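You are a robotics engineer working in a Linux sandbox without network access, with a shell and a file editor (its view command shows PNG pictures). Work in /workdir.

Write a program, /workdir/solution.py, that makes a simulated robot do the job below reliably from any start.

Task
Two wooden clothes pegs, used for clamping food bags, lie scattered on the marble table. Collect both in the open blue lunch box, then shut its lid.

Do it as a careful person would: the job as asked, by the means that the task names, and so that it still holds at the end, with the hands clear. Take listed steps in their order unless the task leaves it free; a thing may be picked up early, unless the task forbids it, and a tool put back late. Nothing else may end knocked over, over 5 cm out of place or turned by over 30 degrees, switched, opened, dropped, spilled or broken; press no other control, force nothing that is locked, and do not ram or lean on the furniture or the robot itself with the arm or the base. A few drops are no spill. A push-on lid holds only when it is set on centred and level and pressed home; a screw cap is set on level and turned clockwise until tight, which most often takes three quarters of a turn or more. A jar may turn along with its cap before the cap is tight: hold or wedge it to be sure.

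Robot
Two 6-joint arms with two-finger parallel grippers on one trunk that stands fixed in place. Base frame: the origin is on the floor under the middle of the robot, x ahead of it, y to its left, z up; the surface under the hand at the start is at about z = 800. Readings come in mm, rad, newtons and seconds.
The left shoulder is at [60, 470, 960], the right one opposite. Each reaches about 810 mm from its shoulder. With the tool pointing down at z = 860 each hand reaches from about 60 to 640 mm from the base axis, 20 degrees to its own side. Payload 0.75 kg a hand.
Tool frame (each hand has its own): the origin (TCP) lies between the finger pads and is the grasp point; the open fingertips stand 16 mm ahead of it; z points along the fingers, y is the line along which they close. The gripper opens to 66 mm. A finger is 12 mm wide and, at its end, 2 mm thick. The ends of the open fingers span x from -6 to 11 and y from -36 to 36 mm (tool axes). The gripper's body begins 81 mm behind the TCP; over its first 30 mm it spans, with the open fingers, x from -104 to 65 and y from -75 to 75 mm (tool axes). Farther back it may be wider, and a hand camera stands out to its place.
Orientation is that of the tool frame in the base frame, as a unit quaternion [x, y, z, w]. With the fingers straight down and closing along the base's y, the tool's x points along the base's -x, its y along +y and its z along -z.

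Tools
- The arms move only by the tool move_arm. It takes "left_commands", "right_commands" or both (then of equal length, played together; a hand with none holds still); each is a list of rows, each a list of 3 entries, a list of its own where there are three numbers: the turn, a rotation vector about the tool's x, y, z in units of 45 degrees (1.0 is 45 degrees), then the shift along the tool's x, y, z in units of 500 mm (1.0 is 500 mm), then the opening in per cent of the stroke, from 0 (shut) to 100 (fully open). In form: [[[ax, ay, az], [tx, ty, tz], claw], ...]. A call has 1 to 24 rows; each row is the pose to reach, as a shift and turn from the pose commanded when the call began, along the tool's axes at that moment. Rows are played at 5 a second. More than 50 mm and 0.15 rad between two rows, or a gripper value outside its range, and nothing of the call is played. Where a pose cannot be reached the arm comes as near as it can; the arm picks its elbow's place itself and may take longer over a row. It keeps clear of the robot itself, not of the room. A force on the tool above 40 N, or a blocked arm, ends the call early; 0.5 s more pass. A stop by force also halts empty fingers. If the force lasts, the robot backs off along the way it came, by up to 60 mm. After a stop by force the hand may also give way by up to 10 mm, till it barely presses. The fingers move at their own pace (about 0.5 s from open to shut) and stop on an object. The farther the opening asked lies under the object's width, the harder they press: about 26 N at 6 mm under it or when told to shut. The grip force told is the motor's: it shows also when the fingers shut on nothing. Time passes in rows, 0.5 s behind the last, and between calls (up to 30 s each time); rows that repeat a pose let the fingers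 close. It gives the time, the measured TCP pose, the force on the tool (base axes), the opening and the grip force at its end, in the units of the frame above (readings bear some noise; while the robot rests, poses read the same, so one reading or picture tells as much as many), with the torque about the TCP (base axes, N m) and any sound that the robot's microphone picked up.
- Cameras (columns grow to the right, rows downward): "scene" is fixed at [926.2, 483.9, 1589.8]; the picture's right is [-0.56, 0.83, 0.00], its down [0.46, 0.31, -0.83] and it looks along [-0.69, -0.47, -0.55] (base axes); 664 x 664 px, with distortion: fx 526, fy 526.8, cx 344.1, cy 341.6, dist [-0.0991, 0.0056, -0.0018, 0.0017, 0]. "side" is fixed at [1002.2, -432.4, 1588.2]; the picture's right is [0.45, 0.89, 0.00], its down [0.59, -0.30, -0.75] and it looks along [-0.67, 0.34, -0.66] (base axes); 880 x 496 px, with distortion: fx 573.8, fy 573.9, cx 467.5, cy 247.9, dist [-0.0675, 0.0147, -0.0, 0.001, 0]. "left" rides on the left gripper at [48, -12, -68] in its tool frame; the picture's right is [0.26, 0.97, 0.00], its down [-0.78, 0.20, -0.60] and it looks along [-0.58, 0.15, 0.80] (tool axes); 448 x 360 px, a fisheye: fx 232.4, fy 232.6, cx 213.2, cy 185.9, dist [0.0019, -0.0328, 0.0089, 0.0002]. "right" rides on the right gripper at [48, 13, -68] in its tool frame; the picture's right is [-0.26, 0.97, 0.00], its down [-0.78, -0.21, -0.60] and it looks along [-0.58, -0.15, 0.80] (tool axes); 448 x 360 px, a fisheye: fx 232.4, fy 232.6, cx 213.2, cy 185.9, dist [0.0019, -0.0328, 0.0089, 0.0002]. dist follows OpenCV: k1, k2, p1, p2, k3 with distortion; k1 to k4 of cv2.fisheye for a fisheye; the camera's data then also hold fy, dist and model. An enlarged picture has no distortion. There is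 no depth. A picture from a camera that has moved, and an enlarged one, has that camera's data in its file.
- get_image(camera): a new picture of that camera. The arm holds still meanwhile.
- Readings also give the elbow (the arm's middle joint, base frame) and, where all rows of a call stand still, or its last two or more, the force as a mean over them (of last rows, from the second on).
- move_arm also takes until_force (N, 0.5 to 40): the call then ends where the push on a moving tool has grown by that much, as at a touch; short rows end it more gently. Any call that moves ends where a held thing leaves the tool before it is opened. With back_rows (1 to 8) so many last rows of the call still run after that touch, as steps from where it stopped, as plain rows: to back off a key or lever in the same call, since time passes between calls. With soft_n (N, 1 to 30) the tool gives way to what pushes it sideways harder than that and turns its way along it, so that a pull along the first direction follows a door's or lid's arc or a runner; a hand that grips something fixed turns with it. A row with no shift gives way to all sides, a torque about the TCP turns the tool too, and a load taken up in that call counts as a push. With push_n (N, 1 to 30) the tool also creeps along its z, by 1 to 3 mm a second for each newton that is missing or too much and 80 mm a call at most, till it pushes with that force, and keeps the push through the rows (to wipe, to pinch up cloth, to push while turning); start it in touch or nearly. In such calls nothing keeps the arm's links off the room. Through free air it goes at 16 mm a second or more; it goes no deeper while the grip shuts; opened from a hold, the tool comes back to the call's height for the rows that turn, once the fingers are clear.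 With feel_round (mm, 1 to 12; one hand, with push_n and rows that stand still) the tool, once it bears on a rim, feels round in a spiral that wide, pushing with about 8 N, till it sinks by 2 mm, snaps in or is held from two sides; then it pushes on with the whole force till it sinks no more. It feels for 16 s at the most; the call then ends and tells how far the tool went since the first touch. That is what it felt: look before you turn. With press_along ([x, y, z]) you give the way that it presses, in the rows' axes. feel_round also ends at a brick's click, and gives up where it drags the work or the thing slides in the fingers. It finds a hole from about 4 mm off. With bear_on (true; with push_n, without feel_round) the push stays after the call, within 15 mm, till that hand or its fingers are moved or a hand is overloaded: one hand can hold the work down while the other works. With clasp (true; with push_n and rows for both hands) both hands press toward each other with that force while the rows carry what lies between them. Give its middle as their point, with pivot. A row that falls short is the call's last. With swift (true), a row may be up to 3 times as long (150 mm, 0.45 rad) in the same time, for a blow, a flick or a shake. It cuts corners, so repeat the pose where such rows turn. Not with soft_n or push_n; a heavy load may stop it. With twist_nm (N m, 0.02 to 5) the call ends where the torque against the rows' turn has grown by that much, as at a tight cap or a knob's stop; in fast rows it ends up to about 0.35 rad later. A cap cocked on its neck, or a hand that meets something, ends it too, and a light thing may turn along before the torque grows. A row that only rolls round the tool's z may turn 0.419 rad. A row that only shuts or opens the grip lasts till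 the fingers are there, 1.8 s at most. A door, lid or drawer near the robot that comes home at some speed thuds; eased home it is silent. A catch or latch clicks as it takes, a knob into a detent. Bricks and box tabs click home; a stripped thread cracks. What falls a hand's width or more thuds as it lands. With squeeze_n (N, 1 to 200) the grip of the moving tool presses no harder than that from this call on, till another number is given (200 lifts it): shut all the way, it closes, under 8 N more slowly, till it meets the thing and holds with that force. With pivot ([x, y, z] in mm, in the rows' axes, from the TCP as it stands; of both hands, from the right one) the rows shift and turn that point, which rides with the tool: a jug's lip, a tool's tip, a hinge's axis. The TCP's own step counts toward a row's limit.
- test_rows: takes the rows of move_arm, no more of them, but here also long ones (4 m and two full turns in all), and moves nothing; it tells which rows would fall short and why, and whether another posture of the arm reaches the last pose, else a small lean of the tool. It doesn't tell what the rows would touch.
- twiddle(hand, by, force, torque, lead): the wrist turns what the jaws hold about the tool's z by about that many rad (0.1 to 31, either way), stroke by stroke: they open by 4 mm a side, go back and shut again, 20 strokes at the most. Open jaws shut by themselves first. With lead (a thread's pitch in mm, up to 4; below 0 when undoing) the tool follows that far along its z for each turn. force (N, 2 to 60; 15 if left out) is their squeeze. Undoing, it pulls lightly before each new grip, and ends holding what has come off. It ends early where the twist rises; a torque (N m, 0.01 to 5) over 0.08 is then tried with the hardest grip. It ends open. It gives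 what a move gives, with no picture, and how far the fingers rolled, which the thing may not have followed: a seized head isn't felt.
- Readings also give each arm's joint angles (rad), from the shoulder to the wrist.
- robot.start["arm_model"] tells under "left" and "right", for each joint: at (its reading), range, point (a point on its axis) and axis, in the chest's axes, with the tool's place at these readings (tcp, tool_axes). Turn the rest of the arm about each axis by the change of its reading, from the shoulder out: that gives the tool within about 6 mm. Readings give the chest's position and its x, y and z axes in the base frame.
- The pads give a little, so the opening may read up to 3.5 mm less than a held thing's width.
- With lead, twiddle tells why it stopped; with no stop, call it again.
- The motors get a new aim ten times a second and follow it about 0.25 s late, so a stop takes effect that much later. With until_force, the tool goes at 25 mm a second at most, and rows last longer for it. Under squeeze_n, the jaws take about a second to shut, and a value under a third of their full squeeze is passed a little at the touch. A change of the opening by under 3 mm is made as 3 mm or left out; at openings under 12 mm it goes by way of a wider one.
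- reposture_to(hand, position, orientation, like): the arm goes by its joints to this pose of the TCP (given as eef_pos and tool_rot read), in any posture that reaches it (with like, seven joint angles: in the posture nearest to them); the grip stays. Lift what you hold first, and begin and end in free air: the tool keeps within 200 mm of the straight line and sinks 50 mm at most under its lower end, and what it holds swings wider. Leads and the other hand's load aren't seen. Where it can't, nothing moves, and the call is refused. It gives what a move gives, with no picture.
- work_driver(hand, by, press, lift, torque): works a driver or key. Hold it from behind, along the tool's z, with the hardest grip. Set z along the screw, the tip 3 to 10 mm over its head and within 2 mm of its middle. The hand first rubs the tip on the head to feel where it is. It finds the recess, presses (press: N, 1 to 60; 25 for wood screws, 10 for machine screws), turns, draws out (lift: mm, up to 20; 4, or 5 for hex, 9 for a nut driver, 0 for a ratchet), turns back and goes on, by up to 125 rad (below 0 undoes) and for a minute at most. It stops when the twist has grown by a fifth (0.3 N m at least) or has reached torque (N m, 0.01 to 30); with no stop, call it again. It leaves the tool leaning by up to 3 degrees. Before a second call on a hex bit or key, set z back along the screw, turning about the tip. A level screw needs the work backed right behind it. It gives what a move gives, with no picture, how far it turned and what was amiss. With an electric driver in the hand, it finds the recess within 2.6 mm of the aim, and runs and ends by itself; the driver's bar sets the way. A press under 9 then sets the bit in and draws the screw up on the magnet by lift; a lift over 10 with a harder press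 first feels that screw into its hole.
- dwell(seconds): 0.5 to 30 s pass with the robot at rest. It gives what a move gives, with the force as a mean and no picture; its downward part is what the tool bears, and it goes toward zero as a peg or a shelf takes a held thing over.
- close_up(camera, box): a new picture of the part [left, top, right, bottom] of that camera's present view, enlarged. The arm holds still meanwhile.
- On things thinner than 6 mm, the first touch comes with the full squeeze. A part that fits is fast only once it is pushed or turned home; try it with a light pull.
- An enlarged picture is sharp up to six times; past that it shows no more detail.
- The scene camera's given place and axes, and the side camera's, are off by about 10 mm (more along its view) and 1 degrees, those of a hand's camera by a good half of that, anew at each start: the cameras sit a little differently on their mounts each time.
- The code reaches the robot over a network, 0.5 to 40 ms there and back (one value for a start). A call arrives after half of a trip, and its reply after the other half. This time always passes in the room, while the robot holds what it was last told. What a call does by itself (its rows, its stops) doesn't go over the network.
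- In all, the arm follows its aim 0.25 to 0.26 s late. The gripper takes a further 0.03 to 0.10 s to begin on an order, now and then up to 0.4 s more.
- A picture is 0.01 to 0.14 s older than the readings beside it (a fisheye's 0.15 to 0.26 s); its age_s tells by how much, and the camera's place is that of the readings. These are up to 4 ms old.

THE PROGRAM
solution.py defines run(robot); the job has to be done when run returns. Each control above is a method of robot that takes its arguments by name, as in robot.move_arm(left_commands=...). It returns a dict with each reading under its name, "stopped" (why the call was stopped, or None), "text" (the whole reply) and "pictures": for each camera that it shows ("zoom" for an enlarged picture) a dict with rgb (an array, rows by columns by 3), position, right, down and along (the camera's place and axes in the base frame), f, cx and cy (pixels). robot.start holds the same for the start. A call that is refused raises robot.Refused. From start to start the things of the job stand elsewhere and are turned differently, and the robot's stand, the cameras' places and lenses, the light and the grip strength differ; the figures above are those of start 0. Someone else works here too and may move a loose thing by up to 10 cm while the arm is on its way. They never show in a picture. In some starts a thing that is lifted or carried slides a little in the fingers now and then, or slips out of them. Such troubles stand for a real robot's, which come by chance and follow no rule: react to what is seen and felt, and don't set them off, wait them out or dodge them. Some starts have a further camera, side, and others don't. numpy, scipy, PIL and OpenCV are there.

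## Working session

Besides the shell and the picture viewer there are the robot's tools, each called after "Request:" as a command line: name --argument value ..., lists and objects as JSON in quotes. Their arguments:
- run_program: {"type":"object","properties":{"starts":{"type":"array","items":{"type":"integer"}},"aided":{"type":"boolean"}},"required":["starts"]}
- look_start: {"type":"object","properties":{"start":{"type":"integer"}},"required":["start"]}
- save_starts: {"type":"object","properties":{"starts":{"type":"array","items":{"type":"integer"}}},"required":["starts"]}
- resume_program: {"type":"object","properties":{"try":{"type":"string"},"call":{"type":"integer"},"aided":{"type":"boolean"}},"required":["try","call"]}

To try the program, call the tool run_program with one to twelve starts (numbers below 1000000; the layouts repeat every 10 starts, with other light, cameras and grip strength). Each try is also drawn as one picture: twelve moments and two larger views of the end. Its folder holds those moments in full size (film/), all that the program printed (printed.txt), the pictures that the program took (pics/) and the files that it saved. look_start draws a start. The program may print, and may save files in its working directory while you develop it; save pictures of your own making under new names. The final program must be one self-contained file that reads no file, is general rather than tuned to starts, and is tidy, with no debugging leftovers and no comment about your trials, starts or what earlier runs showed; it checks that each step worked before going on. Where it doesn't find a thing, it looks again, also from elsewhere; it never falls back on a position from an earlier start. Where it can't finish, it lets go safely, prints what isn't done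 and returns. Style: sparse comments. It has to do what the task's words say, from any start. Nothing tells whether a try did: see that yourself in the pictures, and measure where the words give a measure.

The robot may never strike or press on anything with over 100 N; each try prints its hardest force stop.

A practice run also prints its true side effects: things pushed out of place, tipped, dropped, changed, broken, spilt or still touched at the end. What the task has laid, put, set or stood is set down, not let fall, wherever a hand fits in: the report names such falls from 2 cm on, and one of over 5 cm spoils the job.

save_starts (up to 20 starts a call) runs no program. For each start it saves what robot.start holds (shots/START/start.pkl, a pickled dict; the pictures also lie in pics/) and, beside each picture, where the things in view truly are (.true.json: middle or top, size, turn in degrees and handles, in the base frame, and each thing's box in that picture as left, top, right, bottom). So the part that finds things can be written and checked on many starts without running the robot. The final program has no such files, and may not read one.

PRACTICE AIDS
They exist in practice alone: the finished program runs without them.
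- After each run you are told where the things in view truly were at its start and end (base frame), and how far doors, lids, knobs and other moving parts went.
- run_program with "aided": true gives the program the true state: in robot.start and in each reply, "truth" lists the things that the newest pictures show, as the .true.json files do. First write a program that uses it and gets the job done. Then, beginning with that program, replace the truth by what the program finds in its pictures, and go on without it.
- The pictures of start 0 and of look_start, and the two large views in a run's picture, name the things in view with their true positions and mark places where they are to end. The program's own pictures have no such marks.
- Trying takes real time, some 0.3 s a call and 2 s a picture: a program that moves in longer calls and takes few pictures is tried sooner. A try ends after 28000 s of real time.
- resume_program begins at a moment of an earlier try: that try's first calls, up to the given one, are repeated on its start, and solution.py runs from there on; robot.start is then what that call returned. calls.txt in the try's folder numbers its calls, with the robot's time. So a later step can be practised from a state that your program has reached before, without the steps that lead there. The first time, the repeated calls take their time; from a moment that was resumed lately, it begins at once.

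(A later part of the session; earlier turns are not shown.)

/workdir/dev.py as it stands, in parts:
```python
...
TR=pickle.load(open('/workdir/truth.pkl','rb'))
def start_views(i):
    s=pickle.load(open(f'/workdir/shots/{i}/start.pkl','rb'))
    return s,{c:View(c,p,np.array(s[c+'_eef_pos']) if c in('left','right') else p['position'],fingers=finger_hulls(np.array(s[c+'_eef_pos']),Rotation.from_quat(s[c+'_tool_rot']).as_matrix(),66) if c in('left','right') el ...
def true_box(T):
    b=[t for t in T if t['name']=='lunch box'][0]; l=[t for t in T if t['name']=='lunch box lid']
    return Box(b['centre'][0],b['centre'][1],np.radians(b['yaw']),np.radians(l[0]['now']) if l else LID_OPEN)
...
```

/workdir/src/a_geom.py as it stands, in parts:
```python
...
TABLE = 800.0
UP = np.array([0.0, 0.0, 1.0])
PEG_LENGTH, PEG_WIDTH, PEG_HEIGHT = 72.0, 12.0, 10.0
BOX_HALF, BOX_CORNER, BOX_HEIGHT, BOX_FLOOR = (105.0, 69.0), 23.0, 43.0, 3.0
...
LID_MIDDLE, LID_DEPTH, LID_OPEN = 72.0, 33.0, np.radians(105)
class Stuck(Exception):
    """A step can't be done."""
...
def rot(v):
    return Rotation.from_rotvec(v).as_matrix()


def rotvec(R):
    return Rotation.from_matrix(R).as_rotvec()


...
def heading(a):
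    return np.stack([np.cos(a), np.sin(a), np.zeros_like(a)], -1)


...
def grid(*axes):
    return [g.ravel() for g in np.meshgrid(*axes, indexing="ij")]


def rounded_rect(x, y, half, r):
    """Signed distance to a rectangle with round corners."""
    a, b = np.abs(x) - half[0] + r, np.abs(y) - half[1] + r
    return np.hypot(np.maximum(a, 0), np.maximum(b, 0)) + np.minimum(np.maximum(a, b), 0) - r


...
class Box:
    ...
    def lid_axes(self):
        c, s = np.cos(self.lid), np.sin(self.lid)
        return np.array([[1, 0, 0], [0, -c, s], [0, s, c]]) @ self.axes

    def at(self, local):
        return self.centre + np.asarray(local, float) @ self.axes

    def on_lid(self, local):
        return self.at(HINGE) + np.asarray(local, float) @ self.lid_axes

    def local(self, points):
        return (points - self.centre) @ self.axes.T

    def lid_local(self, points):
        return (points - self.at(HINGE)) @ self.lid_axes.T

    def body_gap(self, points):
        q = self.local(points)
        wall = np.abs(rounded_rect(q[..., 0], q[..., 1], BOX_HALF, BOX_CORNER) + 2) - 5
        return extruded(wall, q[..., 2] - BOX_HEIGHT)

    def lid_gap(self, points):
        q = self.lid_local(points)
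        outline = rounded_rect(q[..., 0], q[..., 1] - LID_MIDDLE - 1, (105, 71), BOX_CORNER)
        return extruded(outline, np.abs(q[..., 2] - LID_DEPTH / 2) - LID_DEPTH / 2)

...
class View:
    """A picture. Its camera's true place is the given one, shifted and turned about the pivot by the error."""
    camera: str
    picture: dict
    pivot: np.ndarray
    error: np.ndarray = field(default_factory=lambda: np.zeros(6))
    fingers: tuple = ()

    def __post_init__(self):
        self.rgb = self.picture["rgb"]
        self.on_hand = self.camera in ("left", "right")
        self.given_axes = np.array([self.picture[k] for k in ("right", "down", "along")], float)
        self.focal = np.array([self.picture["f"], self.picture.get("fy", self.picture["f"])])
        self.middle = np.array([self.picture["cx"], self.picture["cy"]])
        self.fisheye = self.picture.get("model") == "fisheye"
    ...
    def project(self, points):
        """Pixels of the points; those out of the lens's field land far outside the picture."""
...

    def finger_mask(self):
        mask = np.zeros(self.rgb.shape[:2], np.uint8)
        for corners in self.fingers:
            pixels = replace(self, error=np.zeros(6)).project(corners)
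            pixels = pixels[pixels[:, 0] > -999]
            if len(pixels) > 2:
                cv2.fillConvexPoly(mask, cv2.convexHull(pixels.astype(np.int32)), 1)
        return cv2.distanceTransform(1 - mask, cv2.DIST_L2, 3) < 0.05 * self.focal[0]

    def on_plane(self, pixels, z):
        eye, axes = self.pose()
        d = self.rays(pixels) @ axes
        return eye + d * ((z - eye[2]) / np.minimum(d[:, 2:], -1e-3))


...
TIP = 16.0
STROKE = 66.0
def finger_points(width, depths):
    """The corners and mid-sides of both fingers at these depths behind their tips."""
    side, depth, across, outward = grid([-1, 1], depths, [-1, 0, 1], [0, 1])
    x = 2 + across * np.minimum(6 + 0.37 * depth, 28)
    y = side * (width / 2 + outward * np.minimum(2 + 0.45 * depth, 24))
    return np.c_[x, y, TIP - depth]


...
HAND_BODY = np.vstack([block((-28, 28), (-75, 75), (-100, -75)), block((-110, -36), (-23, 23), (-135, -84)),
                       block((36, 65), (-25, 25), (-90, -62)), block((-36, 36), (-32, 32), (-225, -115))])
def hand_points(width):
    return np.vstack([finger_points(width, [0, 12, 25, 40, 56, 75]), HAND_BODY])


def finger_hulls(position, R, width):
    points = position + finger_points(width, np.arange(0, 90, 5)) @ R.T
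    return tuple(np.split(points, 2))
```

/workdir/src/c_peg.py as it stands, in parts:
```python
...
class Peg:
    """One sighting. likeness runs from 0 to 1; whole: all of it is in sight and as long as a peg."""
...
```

View /workdir/v/a.png

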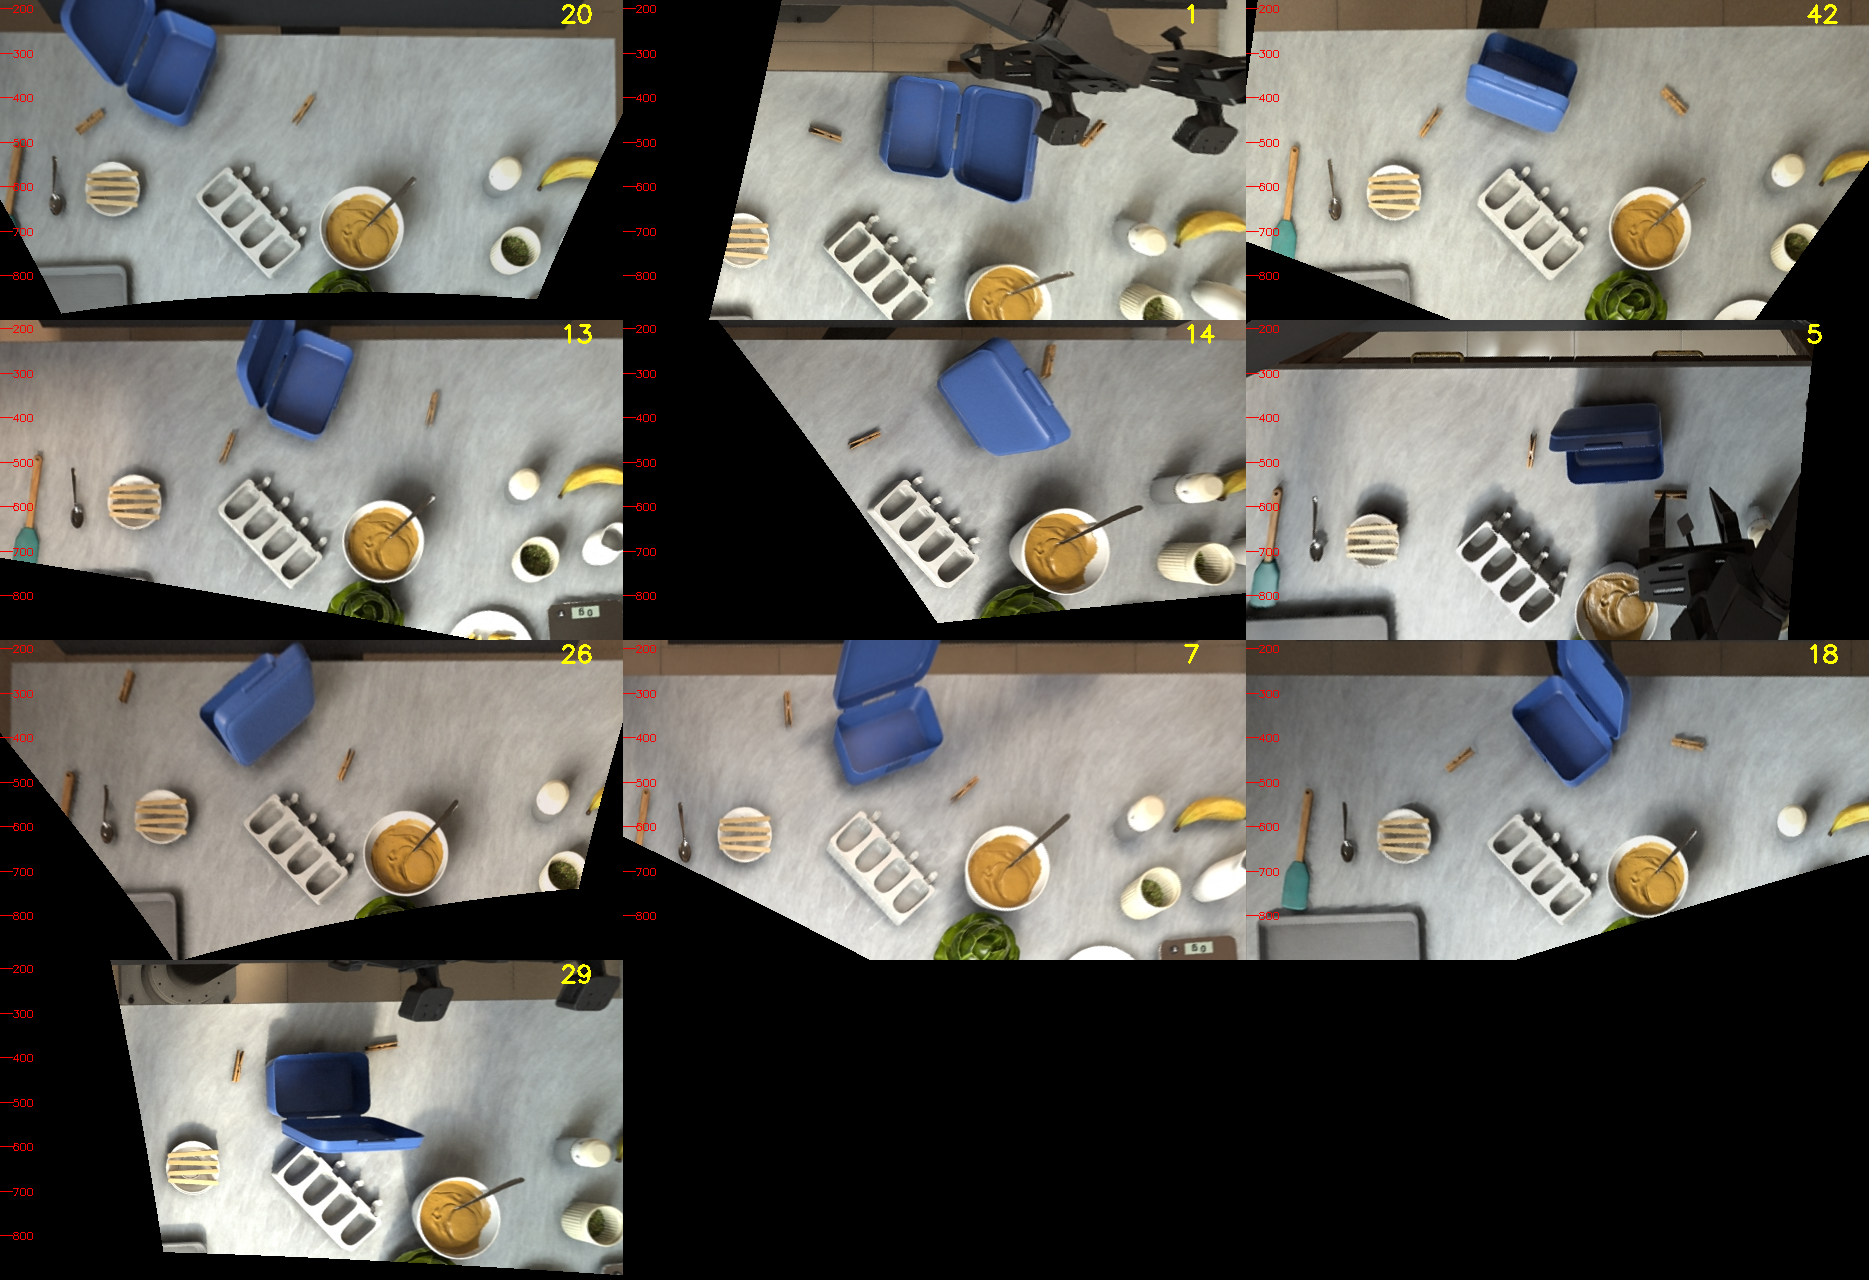

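```bash
cd /workdir; python3 - <<'E'
t=open('src/a_geom.py').read()
t=t.replace("    fingers: tuple = ()","    robot_parts: tuple = ()")
a=t.index("    def finger_mask"); b=t.index("    def on_plane")
t=t[:a]+'''    def robot_mask(self):
        mask = np.zeros(self.rgb.shape[:2], np.uint8)
        as_given = replace(self, error=np.zeros(6)) if self.on_hand else self
        for corners in self.robot_parts:
            pixels = as_given.project(corners)
            pixels = pixels[pixels[:, 0] > -999]
            if len(pixels) > 2:
                cv2.fillConvexPoly(mask, cv2.convexHull(pixels.astype(np.int32)), 1)
        return cv2.distanceTransform(1 - mask, cv2.DIST_L2, 3) < (0.05 if self.on_hand else 0.02) * self.focal[0]

'''+t[b:]
a=t.index("def finger_hulls")
t=t[:a]
open('src/a_geom.py','w').write(t)
for f in ('src/b_box.py','src/c_peg.py'):
    t=open(f).read().replace('finger_mask','robot_mask'); open(f,'w').write(t)
t=open('dev.py').read()
t=t.replace("fingers=finger_hulls(","robot_parts=finger_hulls(").replace("def start_views","def finger_hulls(p,R,w): return tuple(np.split(p+finger_points(w,np.arange(0,90,5))@R.T,2))\ndef start_views")
open('dev.py','w').write(t)
E
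cat > src/d_arm.py <<'E'

# ---------------------------------------------------------------- arms

UPPER_ARM, FOREARM, WRIST = 305.9, 300.0, 199.7
SAFE_REACH = 590.0
FINGERS_DOWN = np.diag([-1.0, 1.0, -1.0])


def tool_axes(yaw, tilt=0.0, toward=0.0):
    """Fingers down and turned by yaw, then tilted so that they point toward that heading."""
    yaw, tilt, toward = np.broadcast_arrays(*(np.asarray(a, float) for a in (yaw, tilt, toward)))
    return rot(heading(toward - np.pi / 2) * tilt[..., None]) @ rot(UP * yaw[..., None]) @ FINGERS_DOWN


def between(R0, R1, shares):
    return R0 @ rot(np.outer(shares, rotvec(R0.T @ R1)))


class Slipped(Exception):
    """The peg has left the fingers."""


class Arm:
    """One arm. Poses are the hand's true ones: the readings, corrected by the error that its camera shows.

    Postures are: waist, upper arm and forearm from the vertical, forearm roll, wrist bend, tool roll.
    """

    def __init__(self, robot, side, sounds):
        self.robot, self.side, self.sounds = robot, side, sounds
        self.sign = 1 if side == "left" else -1
        self.shoulder = np.array([60.0, 470.0 * self.sign, 960.0])
        self.error = np.zeros(6)
        self.held = None
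        self.read(robot.start)
        self.aim = self.reading
        self.claw = min(100.0, 100 * self.width / STROKE)

    def read(self, reply):
        self.reading = (np.array(reply[f"{self.side}_eef_pos"], float),
                        Rotation.from_quat(reply[f"{self.side}_tool_rot"]).as_matrix())
        self.width = reply[f"{self.side}_width"]
        self.force = np.array(reply[f"{self.side}_force"], float)
        self.sounds += [line for line in reply["text"].splitlines() if line.startswith("heard")]

    def to_read(self, position, R):
        return position - self.error[:3], rot(self.error[3:]).T @ R

    def to_true(self, position, R):
        return position + self.error[:3], rot(self.error[3:]) @ R

    @property
    def position(self):
        return self.to_true(*self.reading)[0]

    @property
    def R(self):
        return self.to_true(*self.reading)[1]

    def posture(self, position, R):
        """Postures for these poses, and how many mm each has to spare; below 0 where it can't be taken."""
        position, R = self.to_read(position, R)
        d = position - WRIST * R[..., 2] - self.shoulder
        radius, span = np.hypot(d[..., 0], d[..., 1]), np.linalg.norm(d, axis=-1)
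        waist, lean = np.arctan2(d[..., 1], d[..., 0]), np.arctan2(radius, d[..., 2])
        upper = lean - np.arccos(np.clip((UPPER_ARM ** 2 + span ** 2 - FOREARM ** 2) / (2 * UPPER_ARM * span), -1, 1))
        fore = lean + np.arccos(np.clip((FOREARM ** 2 + span ** 2 - UPPER_ARM ** 2) / (2 * FOREARM * span), -1, 1))
        M = np.swapaxes(rot(UP * waist[..., None]) @ rot(np.multiply.outer(fore, [0, 1, 0])), -1, -2) @ R
        twist, bend = np.arctan2(M[..., 1, 2], M[..., 0, 2]), np.arccos(np.clip(M[..., 2, 2], -1, 1))
        roll = np.arctan2(M[..., 2, 1], -M[..., 2, 0])
        angles = np.min([bend - 0.3, 2.12 - bend, 2.0 - np.abs(twist), 2.9 - np.abs(roll), 1.33 - upper], axis=0)
        spare = np.min([SAFE_REACH - span, radius - 130, 200 * angles], axis=0)
        return np.stack([waist, upper, fore, twist, bend, roll], -1), spare

    def links(self, q):
        """Elbow and wrist."""
        out = heading(q[..., 0])
        elbow = self.shoulder + UPPER_ARM * (np.sin(q[..., 1:2]) * out + np.cos(q[..., 1:2]) * UP)
        return elbow, elbow + FOREARM * (np.sin(q[..., 2:3]) * out + np.cos(q[..., 2:3]) * UP)

    def pose_at(self, q):
        R = Rotation.from_euler("ZY", q[..., [0, 2]]).as_matrix() @ Rotation.from_euler("ZYZ", q[..., 3:]).as_matrix()
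        return self.to_true(self.links(q)[1] + WRIST * R[..., 2], R)

    def within_reach(self, position, R):
        """The position, drawn in toward the shoulder as far as the arm's length demands."""
        d = position - WRIST * R[:, 2] - self.shoulder
        radius = np.hypot(d[0], d[1])
        allowed = np.sqrt(max((SAFE_REACH - 15) ** 2 - d[2] ** 2, 150 ** 2))
        return position - max(0, radius - allowed) * d * [1, 1, 0] / radius

    def parts(self, own_camera):
        """Convex point sets that cover what the arm may hide from a camera."""
        position, R = self.reading if own_camera else (self.position, self.R)
        parts = np.split(position + finger_points(self.width, np.arange(0, 90, 5)) @ R.T, 2)
        if not own_camera:
            elbow, wrist = self.links(self.posture(position, R)[0])
            ball = 34 * np.vstack([np.eye(3), -np.eye(3)])
            parts += [position + HAND_BODY @ R.T]
            parts += [(np.linspace(a, b, 8)[:, None] + ball).reshape(-1, 3)
                      for a, b in ((self.shoulder, elbow), (elbow, wrist))]
        return parts

    def gap(self, box, position, R, width, floor=TABLE - 1e3, held=None):
        """Least distance of hand, forearm and held peg from box and lid, and of the hand from a floor."""
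        shape = hand_points(width) if held is None else np.vstack([hand_points(width), held])
        points = position[..., None, :] + shape @ np.swapaxes(R, -1, -2)
        gaps = np.minimum(np.minimum(box.lid_gap(points), box.body_gap(points)), points[..., 2] - floor).min(-1)
        elbow, wrist = self.links(self.posture(position, R)[0])
        forearm = wrist[..., None, :] + np.linspace(0, 1, 8)[:, None] * (elbow - wrist)[..., None, :]
        return np.minimum(gaps, box.lid_gap(forearm).min(-1) - 32)

    def play(self, positions, axes, **options):
        """Command these poses (as read), one a row. Tells why it stopped, if it did."""
        for first in range(0, len(positions), 24):
            p0, R0 = self.aim
            path, turns = positions[first:first + 24], axes[first:first + 24]
            rows = [[(rotvec(R0.T @ R) / (np.pi / 4)).tolist(), (R0.T @ (p - p0) / 500).tolist(), float(self.claw)]
                    for p, R in zip(path, turns)]
            reply = self.robot.move_arm(**{f"{self.side}_commands": rows}, **options)
            self.read(reply)
            self.aim = path[-1], turns[-1]
            if reply["stopped"] or "short" in reply["text"] or np.linalg.norm(path[-1] - self.reading[0]) > 60:
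                self.aim = self.reading
            if self.held is not None and self.width < 4:
                self.held = None
                raise Slipped
            if reply["stopped"]:
                return reply["stopped"]
        return None

    def follow(self, positions, axes, speed, **options):
        """Run through closely spaced poses (as read), starting and ending gently."""
        positions, axes = np.vstack([self.aim[0], positions]), np.concatenate([[self.aim[1]], axes])
        turns = np.linalg.norm(rotvec(np.swapaxes(axes[:-1], 1, 2) @ axes[1:]), axis=1)
        steps = np.maximum(np.linalg.norm(np.diff(positions, axis=0), axis=1) / (speed / 5), turns / 0.13)
        done = np.r_[0, np.cumsum(steps + 1e-6)]
        marks = np.cumsum([0.4] + [1] * int(np.ceil(done[-1] - 0.8)) + [0.4])
        index = np.interp(marks / marks[-1] * done[-1], done, np.arange(len(done)))
        low = np.minimum(index.astype(int), len(done) - 2)
        share = index - low
        path = positions[low] + share[:, None] * (positions[low + 1] - positions[low])
        return self.play(path, [between(axes[i], axes[i + 1], [s])[0] for i, s in zip(low, share)], **options)

    def move_to(self, position, R, speed=120.0):
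        position, R = self.to_read(position, R)
        return self.follow([position], [R], speed)

    def close_in(self, position, R, speed=70.0, **options):
        """Move by what is missing to that pose, so that the soft joints' lag drops out."""
        turn = rot(self.error[3:])
        goal = turn.T @ R @ self.R.T @ turn @ self.aim[1]
        return self.follow([self.aim[0] + position - self.position], [goal], speed, **options)

    def settle(self, position, R, tolerance=3.0):
        for _ in range(3):
            if np.linalg.norm(position - self.position) < tolerance or self.close_in(position, R):
                break

    def touch_down(self, position, R, overshoot=30.0):
        """Sink till something bears the hand. Tells how far over the given position that was."""
        for _ in range(3):
            before = self.position[2]
            if not self.close_in(position - overshoot * UP, R, 22.0, until_force=11):
                break
            if self.position[2] - position[2] < 7 or before - self.position[2] < 2:
                break
        return self.position[2] - position[2]

    def grip(self, width):
        self.claw = 100 * width / STROKE
        self.play([self.aim[0]] * 3, [self.aim[1]] * 3)

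    def route(self, box, position, R, width, low):
        """Postures that lead to the pose clear of the box. low: keep near the table and over it where that works."""
        here, turn = self.position, self.R
        first, last = self.posture(here, turn)[0], self.posture(position, R)[0]

        def lifted(p, axes, z):
            return self.posture(self.within_reach(np.r_[p[:2], max(p[2], z)], axes), axes)[0]

        options = [[first, last]]
        for z in TABLE + np.array([100, 160, 245, 290]):
            start, end = lifted(here, turn, z), lifted(position, R, z)
            options += [[first, start, last], [first, end, last], [first, start, end, last]]
            for share, dx, dy in zip(*grid([0.3, 0.7], [-120, -50, 0], [-110, 0, 110])):
                middle, axes = self.pose_at(start + share * (end - start))
                options.append([first, lifted(middle + [dx, dy, 0], axes, z), last])
        ends = self.gap(box, np.array([here, position]), np.array([turn, R]), width, TABLE + 35, self.held)
        best = None
        for stops in options:
            q = np.vstack([np.linspace(a, b, 14)[1:] for a, b in zip(stops, stops[1:])])
            path, axes = self.pose_at(q)
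            done = np.cumsum(np.linalg.norm(np.diff(np.vstack([here, path]), axis=0), axis=1))
            cost = done[-1] + 30 * len(stops) + 20 * max(0, -8 - self.posture(path, axes)[1][2:].min())
            if low:
                cost += 2 * path[:, 2].max() + 8 * max(0, min(here[0], position[0]) - path[:, 0].min())
            if best is not None and cost >= best[0]:
                continue
            gaps = self.gap(box, path, axes, width, TABLE + 35, self.held)
            wanted = np.minimum(32, np.minimum(ends[0] + 0.25 * done, ends[1] + 0.25 * (done[-1] - done)))
            lack = max(0, np.max(wanted - gaps) - 3)
            if best is None or cost + 80 * lack < best[0]:
                best = cost + 80 * lack, stops, lack
        if best[2] > 22:
            raise Stuck("no clear way for the arm")
        return best[1]

    def travel(self, box, position, R, low=False):
        width = max(self.width, STROKE * self.claw / 100)
        stops = self.route(box, position, R, width, low)
        for a, b in zip(stops, stops[1:]):
            if np.abs(b - a).max() > 0.01:
                stopped = self.follow(*self.to_read(*self.pose_at(np.linspace(a, b, 20)[1:])), 150.0 if low else 200.0)
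                if stopped:
                    raise Stuck(f"the {self.side} arm was stopped on its way")

    def rest_pose(self):
        out = self.sign * 0.3
        return self.shoulder + 250 * heading(out) + 150 * UP, tool_axes(out)

    def bearing(self, point):
        return np.arctan2(*(point - self.shoulder)[1::-1])

    def distance(self, point):
        return np.linalg.norm((point - self.shoulder)[:2])

E
cat > src/e_plan.py <<'E'

# ---------------------------------------------------------------- choosing poses

RISE = 80.0


@dataclass
class Plan:
    """A pose at which the hand works, and the way out of it per mm of height."""
    arm: Arm
    position: np.ndarray
    R: np.ndarray
    out: np.ndarray
    cost: float

    def above(self, height):
        return self.position + height * self.out


def shortfall(value, wanted):
    return np.maximum(0, 1 - value / wanted) ** 2


def leanings(tilts, count):
    tilt, toward = grid(np.radians(tilts), np.arange(count) * 2 * np.pi / count)
    return np.r_[0, tilt], np.r_[0, toward]


def cheapest(arm, box, positions, axes, costs, width, held=None, least_gap=6.0, batch=500):
    """The best of these poses that the arm can reach, and leave by a straight line, clear of the box."""
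    q, spare = arm.posture(positions, axes)
    costs = costs + 2 * shortfall(spare, 30) + 0.12 * q[:, 5] ** 2
    order = np.flatnonzero(spare > 0)
    order = order[np.argsort(costs[order])]
    best = None
    for first in range(0, min(len(order), 12 * batch), batch):
        k = order[first:first + batch]
        if best is not None and costs[k[0]] > best.cost:
            break
        first_gaps = arm.gap(box, positions[k], axes[k], width, held=held)
        k, first_gaps = k[first_gaps > least_gap], first_gaps[first_gaps > least_gap]
        if not len(k):
            continue
        for out in (np.tile(UP, (len(k), 1)), axes[k, :, 2] / axes[k, 2, 2:]):
            gaps = first_gaps
            for height in (0.5 * RISE, RISE):
                gaps = np.minimum(gaps, arm.gap(box, positions[k] + height * out, axes[k], width, held=held))
            spare_above = arm.posture(positions[k] + RISE * out, axes[k])[1]
            total = costs[k] + 14 * shortfall(gaps, 34) + shortfall(spare_above, 30)
            total[(gaps < least_gap) | (spare_above < 0)] = np.inf
            i = total.argmin()
            if total[i] < (np.inf if best is None else best.cost):
                best = Plan(arm, positions[k[i]], axes[k[i]], out[i], total[i])
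    return best


def plan_grasp(arm, box, peg, width):
    tilt, toward = leanings([7, 14, 22, 30, 38, 46], 16)
    lean, flip, skew, along = grid(np.arange(len(tilt)), [0, np.pi], np.radians([0, -18, 18]), [0, -16, 16])
    axes = tool_axes(peg.yaw + flip + skew, tilt[lean], toward[lean])
    roll, pitch = np.abs(axes[:, 2, 1]), np.abs(axes[:, 2, 0])
    tips = peg.position * [1, 1, 0] + along[:, None] * heading(peg.yaw)
    tips[:, 2] = peg.position[2] - PEG_HEIGHT / 2 + 1 + 6 * pitch + 12 * roll
    positions = tips - axes @ [2, 0, TIP]
    # other things stand farther back on the table, so the hand's body should rather lean toward the robot
    costs = 30 * roll ** 2 + 7 * pitch ** 2 + 16 * skew ** 2 + (along / 16) ** 2 * 1.5 - 2.5 * axes[:, 0, 2]
    body = positions[:, None, 2] + axes[:, 2] @ HAND_BODY.T
    keep = (roll < 0.53) & (body.min(1) > TABLE + 22)
    costs += 6 * shortfall(body.min(1) - TABLE, 85)
    return cheapest(arm, box, positions[keep], axes[keep], costs[keep], width, least_gap=3.0)


def peg_in_hand(position, R, peg):
    """Points along the peg, in tool axes."""
    return (peg.position + np.outer(np.linspace(-0.5, 0.5, 5), PEG_LENGTH * heading(peg.yaw)) - position) @ R


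def plan_setting(arm, box, held, spots, spot_costs, room, floor):
    """Where and how to lay the held peg down. room tells for points of the peg how far they are from trouble."""
    tilt, toward = leanings([8, 16, 24, 32, 40], 12)
    lean, yaw = grid(np.arange(len(tilt)), box.yaw + np.arange(24) * np.pi / 12)
    axes = tool_axes(yaw, tilt[lean], toward[lean])
    peg = (held - held.mean(0)) @ np.swapaxes(axes, 1, 2)
    tips = (finger_points(PEG_WIDTH, [0]) - held.mean(0)) @ np.swapaxes(axes, 1, 2)
    fall = np.maximum(-peg[..., 2].min(1), -tips[..., 2].min(1) - PEG_HEIGHT / 2)
    turn_costs = 3 * tilt[lean] ** 2 + (fall / 8) ** 2 + 6 * axes[:, 2, 1] ** 2
    a, s = grid(np.flatnonzero(fall < 15), np.arange(len(spots)))
    margins = room(spots[s, None] + peg[a]).min(1)
    a, s, margins = a[margins > 12], s[margins > 12], margins[margins > 12]
    middles = spots[s] * [1, 1, 0] + np.outer(floor + PEG_HEIGHT / 2 + fall[a], UP)
    costs = turn_costs[a] + spot_costs[s] + 10 * shortfall(margins, 38)
    return cheapest(arm, box, middles - axes[a] @ held.mean(0), axes[a], costs, 28, held)


def plan_in_box(arm, box, held, others):
    u, v = grid(np.arange(-66, 67, 22), [-34, -22, -10, 2, 16])
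    spots = box.at(np.c_[u, v, np.zeros(len(u))])

    def room(points):
        q = box.local(points)
        margin = -rounded_rect(q[..., 0], q[..., 1], (99, 62), 20)
        for other in others:
            d = (points - other.position) @ rot(UP * other.yaw)
            margin = np.minimum(margin, 4 + rounded_rect(d[..., 0], d[..., 1], (PEG_LENGTH / 2, PEG_WIDTH / 2), 1))
        return margin

    # the first peg goes toward an end of the box, which leaves room for the second
    costs = np.zeros(len(u)) if others else 0.6 * shortfall(np.abs(u), 44)
    return plan_setting(arm, box, held, spots, costs, room, TABLE + BOX_FLOOR)


def plan_hand_over(arm, box, held, peg):
    """A place on the table between the peg and the box, from which the other arm can take it."""
    x, y = grid(np.linspace(peg.position[0], box.x, 3), np.arange(-220, 221, 40))
    spots = np.c_[x, y, np.full(len(x), TABLE)]
    far = np.linalg.norm(spots[:, :2] - arm.shoulder[:2] * [1, -1], axis=1)

    def room(points):
        q = box.local(points)
        return rounded_rect(q[..., 0], q[..., 1] - 30, (105, 100), BOX_CORNER) - 30

    return plan_setting(arm, box, held, spots, (np.maximum(far - 540, 0) / 40) ** 2, room, TABLE)


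def plan_press(arm, box, reach_out):
    tilt, toward = leanings([8, 16, 24, 32, 40], 12)
    lean, yaw, u = grid(np.arange(len(tilt)), np.arange(8) * np.pi / 4, [0, -25, 25, -50, 50])
    axes = tool_axes(yaw, tilt[lean], toward[lean])
    tips = replace(box, lid=0.0).on_lid(np.c_[u, np.full(len(u), reach_out), np.full(len(u), LID_DEPTH)])
    positions = tips - axes @ [2, 0, TIP]
    keep = arm.posture(positions - 35 * UP, axes)[1] > 0
    costs = 14 * tilt[lean] ** 2 + (u / 50) ** 2
    out_of_the_way = replace(box, x=box.x + 1e3)
    return cheapest(arm, out_of_the_way, positions[keep], axes[keep], costs[keep], 0)


@dataclass
class Stroke:
    """The hand comes in from entry to start behind the lid, then carries the lid along the arc."""
    arm: Arm
    R: np.ndarray
    entry: np.ndarray
    start: np.ndarray
    arc: np.ndarray
    cost: float


SHUT_FINGERS = np.unique(finger_points(0, np.arange(0, 76, 5)), axis=0) - [2, 0, TIP]


def standoff(box, axes, u, out):
    """How far off the hinge's plane the fingertips are when the shut fingers first touch the lid from behind."""
    points = SHUT_FINGERS @ np.swapaxes(box.lid_axes @ axes, -1, -2)
    edge = rounded_rect(points[..., 0] + u[..., None], points[..., 1] + out[..., None] - LID_MIDDLE, BOX_HALF, BOX_CORNER)
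    face = LID_DEPTH - 7.5 * np.clip(1 + edge / 11, 0, 1) ** 2 - 6 * np.maximum(edge, 0)
    return (face - points[..., 2]).max(-1)


def plan_stroke(arm, box):
    """The box is light: it slides unless the fingers meet the lid's face or side edge and push the way it swings."""
    tilt, toward = leanings([15, 30, 42, 54, 66], 20)
    lean, yaw, u, out = grid(np.arange(len(tilt)), np.arange(12) * np.pi / 6, [0, -40, 40, -72, 72], [78.0, 96.0, 112.0])
    axes, angles = tool_axes(yaw, tilt[lean], toward[lean]), np.linspace(box.lid, max(box.lid - 0.95, 0.12), 8)

    def pose(k, lid, off=0.0, scoop=0.0):
        turned = replace(box, lid=lid)
        depth = standoff(turned, axes[k], u[k], out[k] + scoop) + off
        return turned.on_lid(np.stack([u[k], out[k] + scoop, depth], -1)) - axes[k] @ [2, 0, TIP]

    roughly = box.on_lid(np.c_[u, out, np.full(len(u), LID_DEPTH + 25)]) - TIP * axes[:, :, 2]
    k = np.flatnonzero((arm.posture(roughly, axes)[1] > 0) & (np.abs(u) + out < 175))
    if not len(k):
        return None
    near = [standoff(box, axes[k], u[k] + du, out[k] + do) for du, do in ((0, -16), (0, 0), (0, 12), (-12, 0), (12, 0))]
    slope = np.arctan(np.maximum((near[0] - near[1]) / 16, (near[1] - near[2]) / 12))
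    sideways = np.arctan(np.abs(near[4] - near[3]) / 24)
    start = pose(k, box.lid, 26)
    entry = start - 75 * axes[k, :, 2]
    lowest = (start[:, None, 2] + axes[k, 2] @ HAND_BODY.T).min(1) - TABLE
    q, spare = arm.posture(start, axes[k])
    for other in (entry, pose(k, angles[3]), pose(k, angles[-1]), pose(k, angles[-1]) + 50 * UP):
        spare = np.minimum(spare, arm.posture(other, axes[k])[1])
    costs = 22 * np.maximum(slope, 0) ** 2 + 2.5 * sideways ** 2 + 0.8 * (u[k] / 72) ** 2 + ((112 - out[k]) / 34) ** 2
    costs += 40 * shortfall(lowest, 150) + 2 * shortfall(spare, 30) + 0.12 * q[:, 5] ** 2 + 0.6 * q[:, 3] ** 2
    order = np.flatnonzero((spare > 0) & (lowest > 60))
    order = order[np.argsort(costs[order])][:1500]
    if not len(order):
        return None
    k, start, entry, costs = k[order], start[order], entry[order], costs[order]
    gaps = np.min([arm.gap(box, p, axes[k], 0) for p in (start, (start + entry) / 2, entry)], axis=0)
    body_gaps = np.min([replace(box, lid=lid).lid_gap(pose(k, lid)[:, None] + HAND_BODY @ np.swapaxes(axes[k], 1, 2)).min(1)
                        for lid in angles[[0, 3, 7]]], axis=0)
    costs = costs + 20 * shortfall(gaps, 20) + 12 * shortfall(body_gaps, 25)
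    i = costs.argmin()
    if gaps[i] < 6:
        return None
    scoops = np.interp(box.lid - angles, [0, 0.4, 0.95], [0, 8, 0])
    arc = np.array([pose(k[i:i + 1], lid, 0, scoop)[0] for lid, scoop in zip(angles, scoops)])
    return Stroke(arm, axes[k[i]], entry[i], start[i], arc, costs[i])


def best_of(plans):
    return min((plan for plan in plans if plan is not None), key=lambda plan: plan.cost, default=None)

E
cat > t_plan.py <<'E'
from dev import *
class Fake:
    def __init__(s,st): s.start=st
def desc(p,box=None):
    if p is None: return 'None'
    z=p.R[:,2]; q,sp=p.arm.posture(p.position if hasattr(p,'position') else p.start,p.R)
    return f"{p.arm.side[0]} c{p.cost:.1f} tilt{np.degrees(np.arccos(-z[2])):.0f} rl{np.degrees(np.arcsin(abs(p.R[2,1]))):.0f} sp{sp:.0f} q{q[3:].round(1).tolist()}"
if __name__=='__main__':
  for i in range(10):
    s,V=start_views(i); box=true_box(TR[i]); arms=[Arm(Fake(s),n,[]) for n in('left','right')]
    if i==0:
        for a in arms: q,sp=a.posture(a.position,a.R); print(q.round(3),s[a.side+'_joint angles'],a.pose_at(q)[0]-a.position, abs(a.pose_at(q)[1]-a.R).max())
    print('==',i)
    for t in [t for t in TR[i] if t['name']=='clothes peg']:
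        peg=Peg(np.array(t['centre']),np.radians(t['yaw']),72,1,True); t0=time.time()
        for a in arms:
            g=plan_grasp(a,box,peg,40)
            if g is None: continue
            held=peg_in_hand(g.position,g.R,peg); p=plan_in_box(a,box,held,[])
            print('  grasp',desc(g),'gap',a.gap(box,g.position,g.R,40).round(),'| put',desc(p),p and (box.local(p.position)[:2].round().tolist(),int(a.gap(box,p.position,p.R,28,held=held))),round(time.time()-t0,1))
    t0=time.time(); k=best_of(plan_stroke(a,box) for a in arms)
    print('  stroke',desc(k),k and (box.lid_local(k.start+k.R@[2,0,16]).round().tolist(),(box.lid_axes@k.R[:,2]).round(2).tolist(),int((k.start+HAND_BODY@k.R.T)[:,2].min()-800)),round(time.time()-t0,1),'press',desc(best_of(plan_press(a,box,116) for a in arms)))
E
export OMP_NUM_THREADS=1 OPENBLAS_NUM_THREADS=1; python3 t_plan.py
```

```text
[ 0.002 -0.141  1.249  0.     1.898  0.002] [-0.002, -0.337, 0.0, 1.587, 0.0, 1.899, -0.003] [0. 0. 0.] 1.1102230246251565e-16
[ 0.418 -0.049  1.121 -0.004  2.027  0.414] [0.417, -0.244, 0.0, 1.365, -0.003, 2.028, 0.414] [0. 0. 0.] 2.220446049250313e-16
== 0
  grasp l c0.4 tilt14 rl3 sp34 q[0.2, 1.1, -0.5] gap 147.0 | put None None 0.2
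  grasp r c0.2 tilt7 rl4 sp33 q[-0.1, 1.2, -1.5] gap 139.0 | put r c1.9 tilt8 rl8 sp126 q[-0.1, 0.9, 1.0] ([-25.0, -0.0], 23) 0.6
  grasp r c1.8 tilt14 rl1 sp135 q[0.2, 1.1, 0.6] gap 26.0 | put r c2.1 tilt8 rl1 sp123 q[0.0, 0.9, -0.1] ([20.0, -2.0], 24) 0.4
  stroke r c0.3 tilt42 rl35 sp118 q[0.6, 1.4, -0.2] ([-0.0, 112.0, 62.0], [0.25, -0.88, -0.41], 150) 1.4 press r c0.0 tilt0 rl0 sp146 q[0.0, 1.0, -0.2]
== 1
  grasp l c0.0 tilt7 rl2 sp84 q[-0.0, 0.7, 0.4] gap 182.0 | put l c8.3 tilt24 rl9 sp13 q[0.3, 1.0, -1.0] ([-25.0, -20.0], 13) 0.3
  grasp r c0.1 tilt0 rl0 sp113 q[0.0, 1.0, -0.8] gap 58.0 | put r c2.1 tilt16 rl16 sp41 q[0.2, 1.0, 0.8] ([24.0, 13.0], 24) 0.3
  stroke l c0.4 tilt42 rl42 sp113 q[-0.8, 1.0, -0.1] ([0.0, 112.0, 61.0], [0.08, -0.89, -0.45], 153) 1.0 press r c0.1 tilt0 rl0 sp47 q[0.0, 1.4, -0.0]
== 2
  grasp l c0.2 tilt0 rl0 sp122 q[0.0, 0.9, -1.2] gap 166.0 | put l c3.1 tilt16 rl16 sp11 q[0.1, 1.1, 0.9] ([-21.0, 13.0], 24) 0.2
  grasp r c2.1 tilt14 rl7 sp104 q[0.3, 1.0, 0.9] gap 27.0 | put r c2.0 tilt8 rl8 sp61 q[-0.2, 1.2, -0.2] ([19.0, 0.0], 24) 0.2
  stroke r c2.9 tilt42 rl30 sp31 q[0.7, 1.4, -0.9] ([72.0, 96.0, 68.0], [-0.52, -0.83, -0.21], 136) 0.7 press r c0.3 tilt0 rl0 sp61 q[0.0, 1.3, 0.2]
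== 3
  grasp l c-0.0 tilt7 rl2 sp77 q[0.1, 0.7, -0.4] gap 124.0 | put l c2.0 tilt8 rl8 sp68 q[-0.1, 1.1, -0.6] ([20.0, 0.0], 23) 0.3
  grasp r c1.0 tilt7 rl0 sp68 q[0.1, 1.2, 0.9] gap 27.0 | put r c3.4 tilt8 rl8 sp21 q[-0.1, 1.4, 0.7] ([22.0, -1.0], 22) 0.5
  stroke r c0.5 tilt42 rl40 sp24 q[0.8, 0.4, 0.1] ([-0.0, 112.0, 63.0], [0.05, -0.89, -0.45], 150) 1.7 press l c0.0 tilt0 rl0 sp49 q[0.0, 1.3, -0.2]
== 4
  grasp l c0.0 tilt7 rl1 sp61 q[0.2, 0.6, -0.8] gap 58.0 | put l c2.1 tilt8 rl8 sp110 q[-0.0, 0.8, -1.4] ([-24.0, 0.0], 23) 0.4
  grasp r c0.4 tilt0 rl0 sp83 q[0.0, 1.1, 1.8] gap 77.0 | put r c6.8 tilt24 rl8 sp17 q[-0.3, 1.0, 0.5] ([25.0, -11.0], 19) 0.2
  stroke r c0.6 tilt42 rl41 sp73 q[0.8, 1.2, -0.2] ([40.0, 112.0, 61.0], [-0.18, -0.88, -0.43], 151) 1.1 press l c0.0 tilt0 rl0 sp136 q[0.0, 1.1, -0.1]
== 5
  grasp l c1.0 tilt7 rl3 sp47 q[-0.1, 1.2, 1.3] gap 28.0 | put l c1.9 tilt8 rl8 sp58 q[-0.1, 1.3, 0.8] ([-24.0, 0.0], 24) 0.4
  grasp l c5.3 tilt22 rl13 sp20 q[0.1, 0.9, -0.8] gap 21.0 | put l c2.7 tilt8 rl7 sp69 q[-0.1, 1.2, 0.9] ([-23.0, 0.0], 24) 0.4
  grasp r c0.4 tilt14 rl2 sp33 q[-0.2, 1.1, 1.1] gap 35.0 | put None None 0.5
  stroke l c0.4 tilt42 rl40 sp169 q[0.8, 1.3, -0.1] ([-0.0, 112.0, 61.0], [0.17, -0.89, -0.43], 150) 1.7 press l c0.1 tilt0 rl0 sp48 q[0.0, 1.4, 0.1]
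== 6
  grasp l c4.2 tilt14 rl13 sp33 q[-0.3, 1.2, -0.5] gap 28.0 | put l c6.1 tilt24 rl13 sp10 q[0.3, 1.0, -0.2] ([-26.0, -1.0], 18) 0.2
  grasp r c0.0 tilt7 rl2 sp37 q[-0.1, 0.5, 0.6] gap 144.0 | put r c2.2 tilt8 rl8 sp101 q[-0.1, 0.8, 1.7] ([23.0, 0.0], 23) 0.4
  stroke l c1.3 tilt42 rl27 sp19 q[-0.7, 1.3, -1.0] ([-40.0, 112.0, 65.0], [0.35, -0.86, -0.36], 143) 1.0 press r c0.0 tilt0 rl0 sp149 q[0.0, 1.1, 0.1]
== 7
  grasp l c1.3 tilt22 rl1 sp35 q[-0.0, 0.8, 0.2] gap 55.0 | put l c11.3 tilt32 rl6 sp9 q[-0.1, 0.8, 0.3] ([28.0, -20.0], 7) 0.1
  grasp r c22.9 tilt38 rl27 sp3 q[0.4, 0.8, 1.7] gap 5.0 | put r c1.2 tilt16 rl7 sp37 q[-0.1, 1.5, 0.1] ([-39.0, -2.0], 27) 0.2
  grasp r c3.7 tilt14 rl0 sp18 q[-0.0, 0.4, 0.1] gap 35.0 | put r c2.6 tilt16 rl10 sp59 q[0.3, 1.3, -1.3] ([5.0, 4.0], 22) 0.4
  stroke r c0.5 tilt42 rl35 sp135 q[-0.9, 1.0, -0.3] ([-0.0, 112.0, 62.0], [-0.22, -0.88, -0.42], 150) 1.4 press r c0.3 tilt8 rl2 sp50 q[-0.0, 1.2, -0.1]
== 8
  grasp l c0.4 tilt0 rl0 sp117 q[0.0, 0.9, -1.8] gap 49.0 | put l c6.3 tilt8 rl1 sp16 q[0.1, 1.3, -0.8] ([44.0, -10.0], 15) 0.3
  grasp r c0.2 tilt7 rl1 sp106 q[-0.1, 1.0, -1.6] gap 48.0 | put r c3.0 tilt16 rl16 sp17 q[0.3, 1.3, 0.1] ([-20.0, 13.0], 25) 0.2
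  stroke l c0.5 tilt42 rl27 sp34 q[-0.9, 0.5, 0.5] ([-0.0, 112.0, 65.0], [-0.24, -0.88, -0.41], 150) 1.2 press r c0.8 tilt8 rl2 sp29 q[0.0, 1.3, 0.1]
== 9
  grasp l c0.1 tilt0 rl0 sp119 q[0.0, 1.0, 0.7] gap 38.0 | put l c3.8 tilt16 rl7 sp29 q[-0.1, 1.0, 0.7] ([-23.0, 0.0], 21) 0.2
  grasp r c12.8 tilt38 rl29 sp13 q[-0.4, 0.7, -0.3] gap 18.0 | put r c2.5 tilt16 rl8 sp43 q[0.1, 1.0, -0.8] ([23.0, 1.0], 23) 0.3
  grasp r c2.5 tilt14 rl14 sp79 q[0.2, 0.7, 0.7] gap 26.0 | put r c2.2 tilt16 rl16 sp17 q[-0.2, 1.2, -0.7] ([20.0, 12.0], 26) 0.2
  stroke l c13.0 tilt66 rl38 sp13 q[-1.2, 0.8, 0.8] ([-72.0, 96.0, 98.0], [0.88, -0.33, 0.35], 84) 0.1 press r c0.6 tilt8 rl2 sp38 q[0.0, 1.2, 0.1]
```

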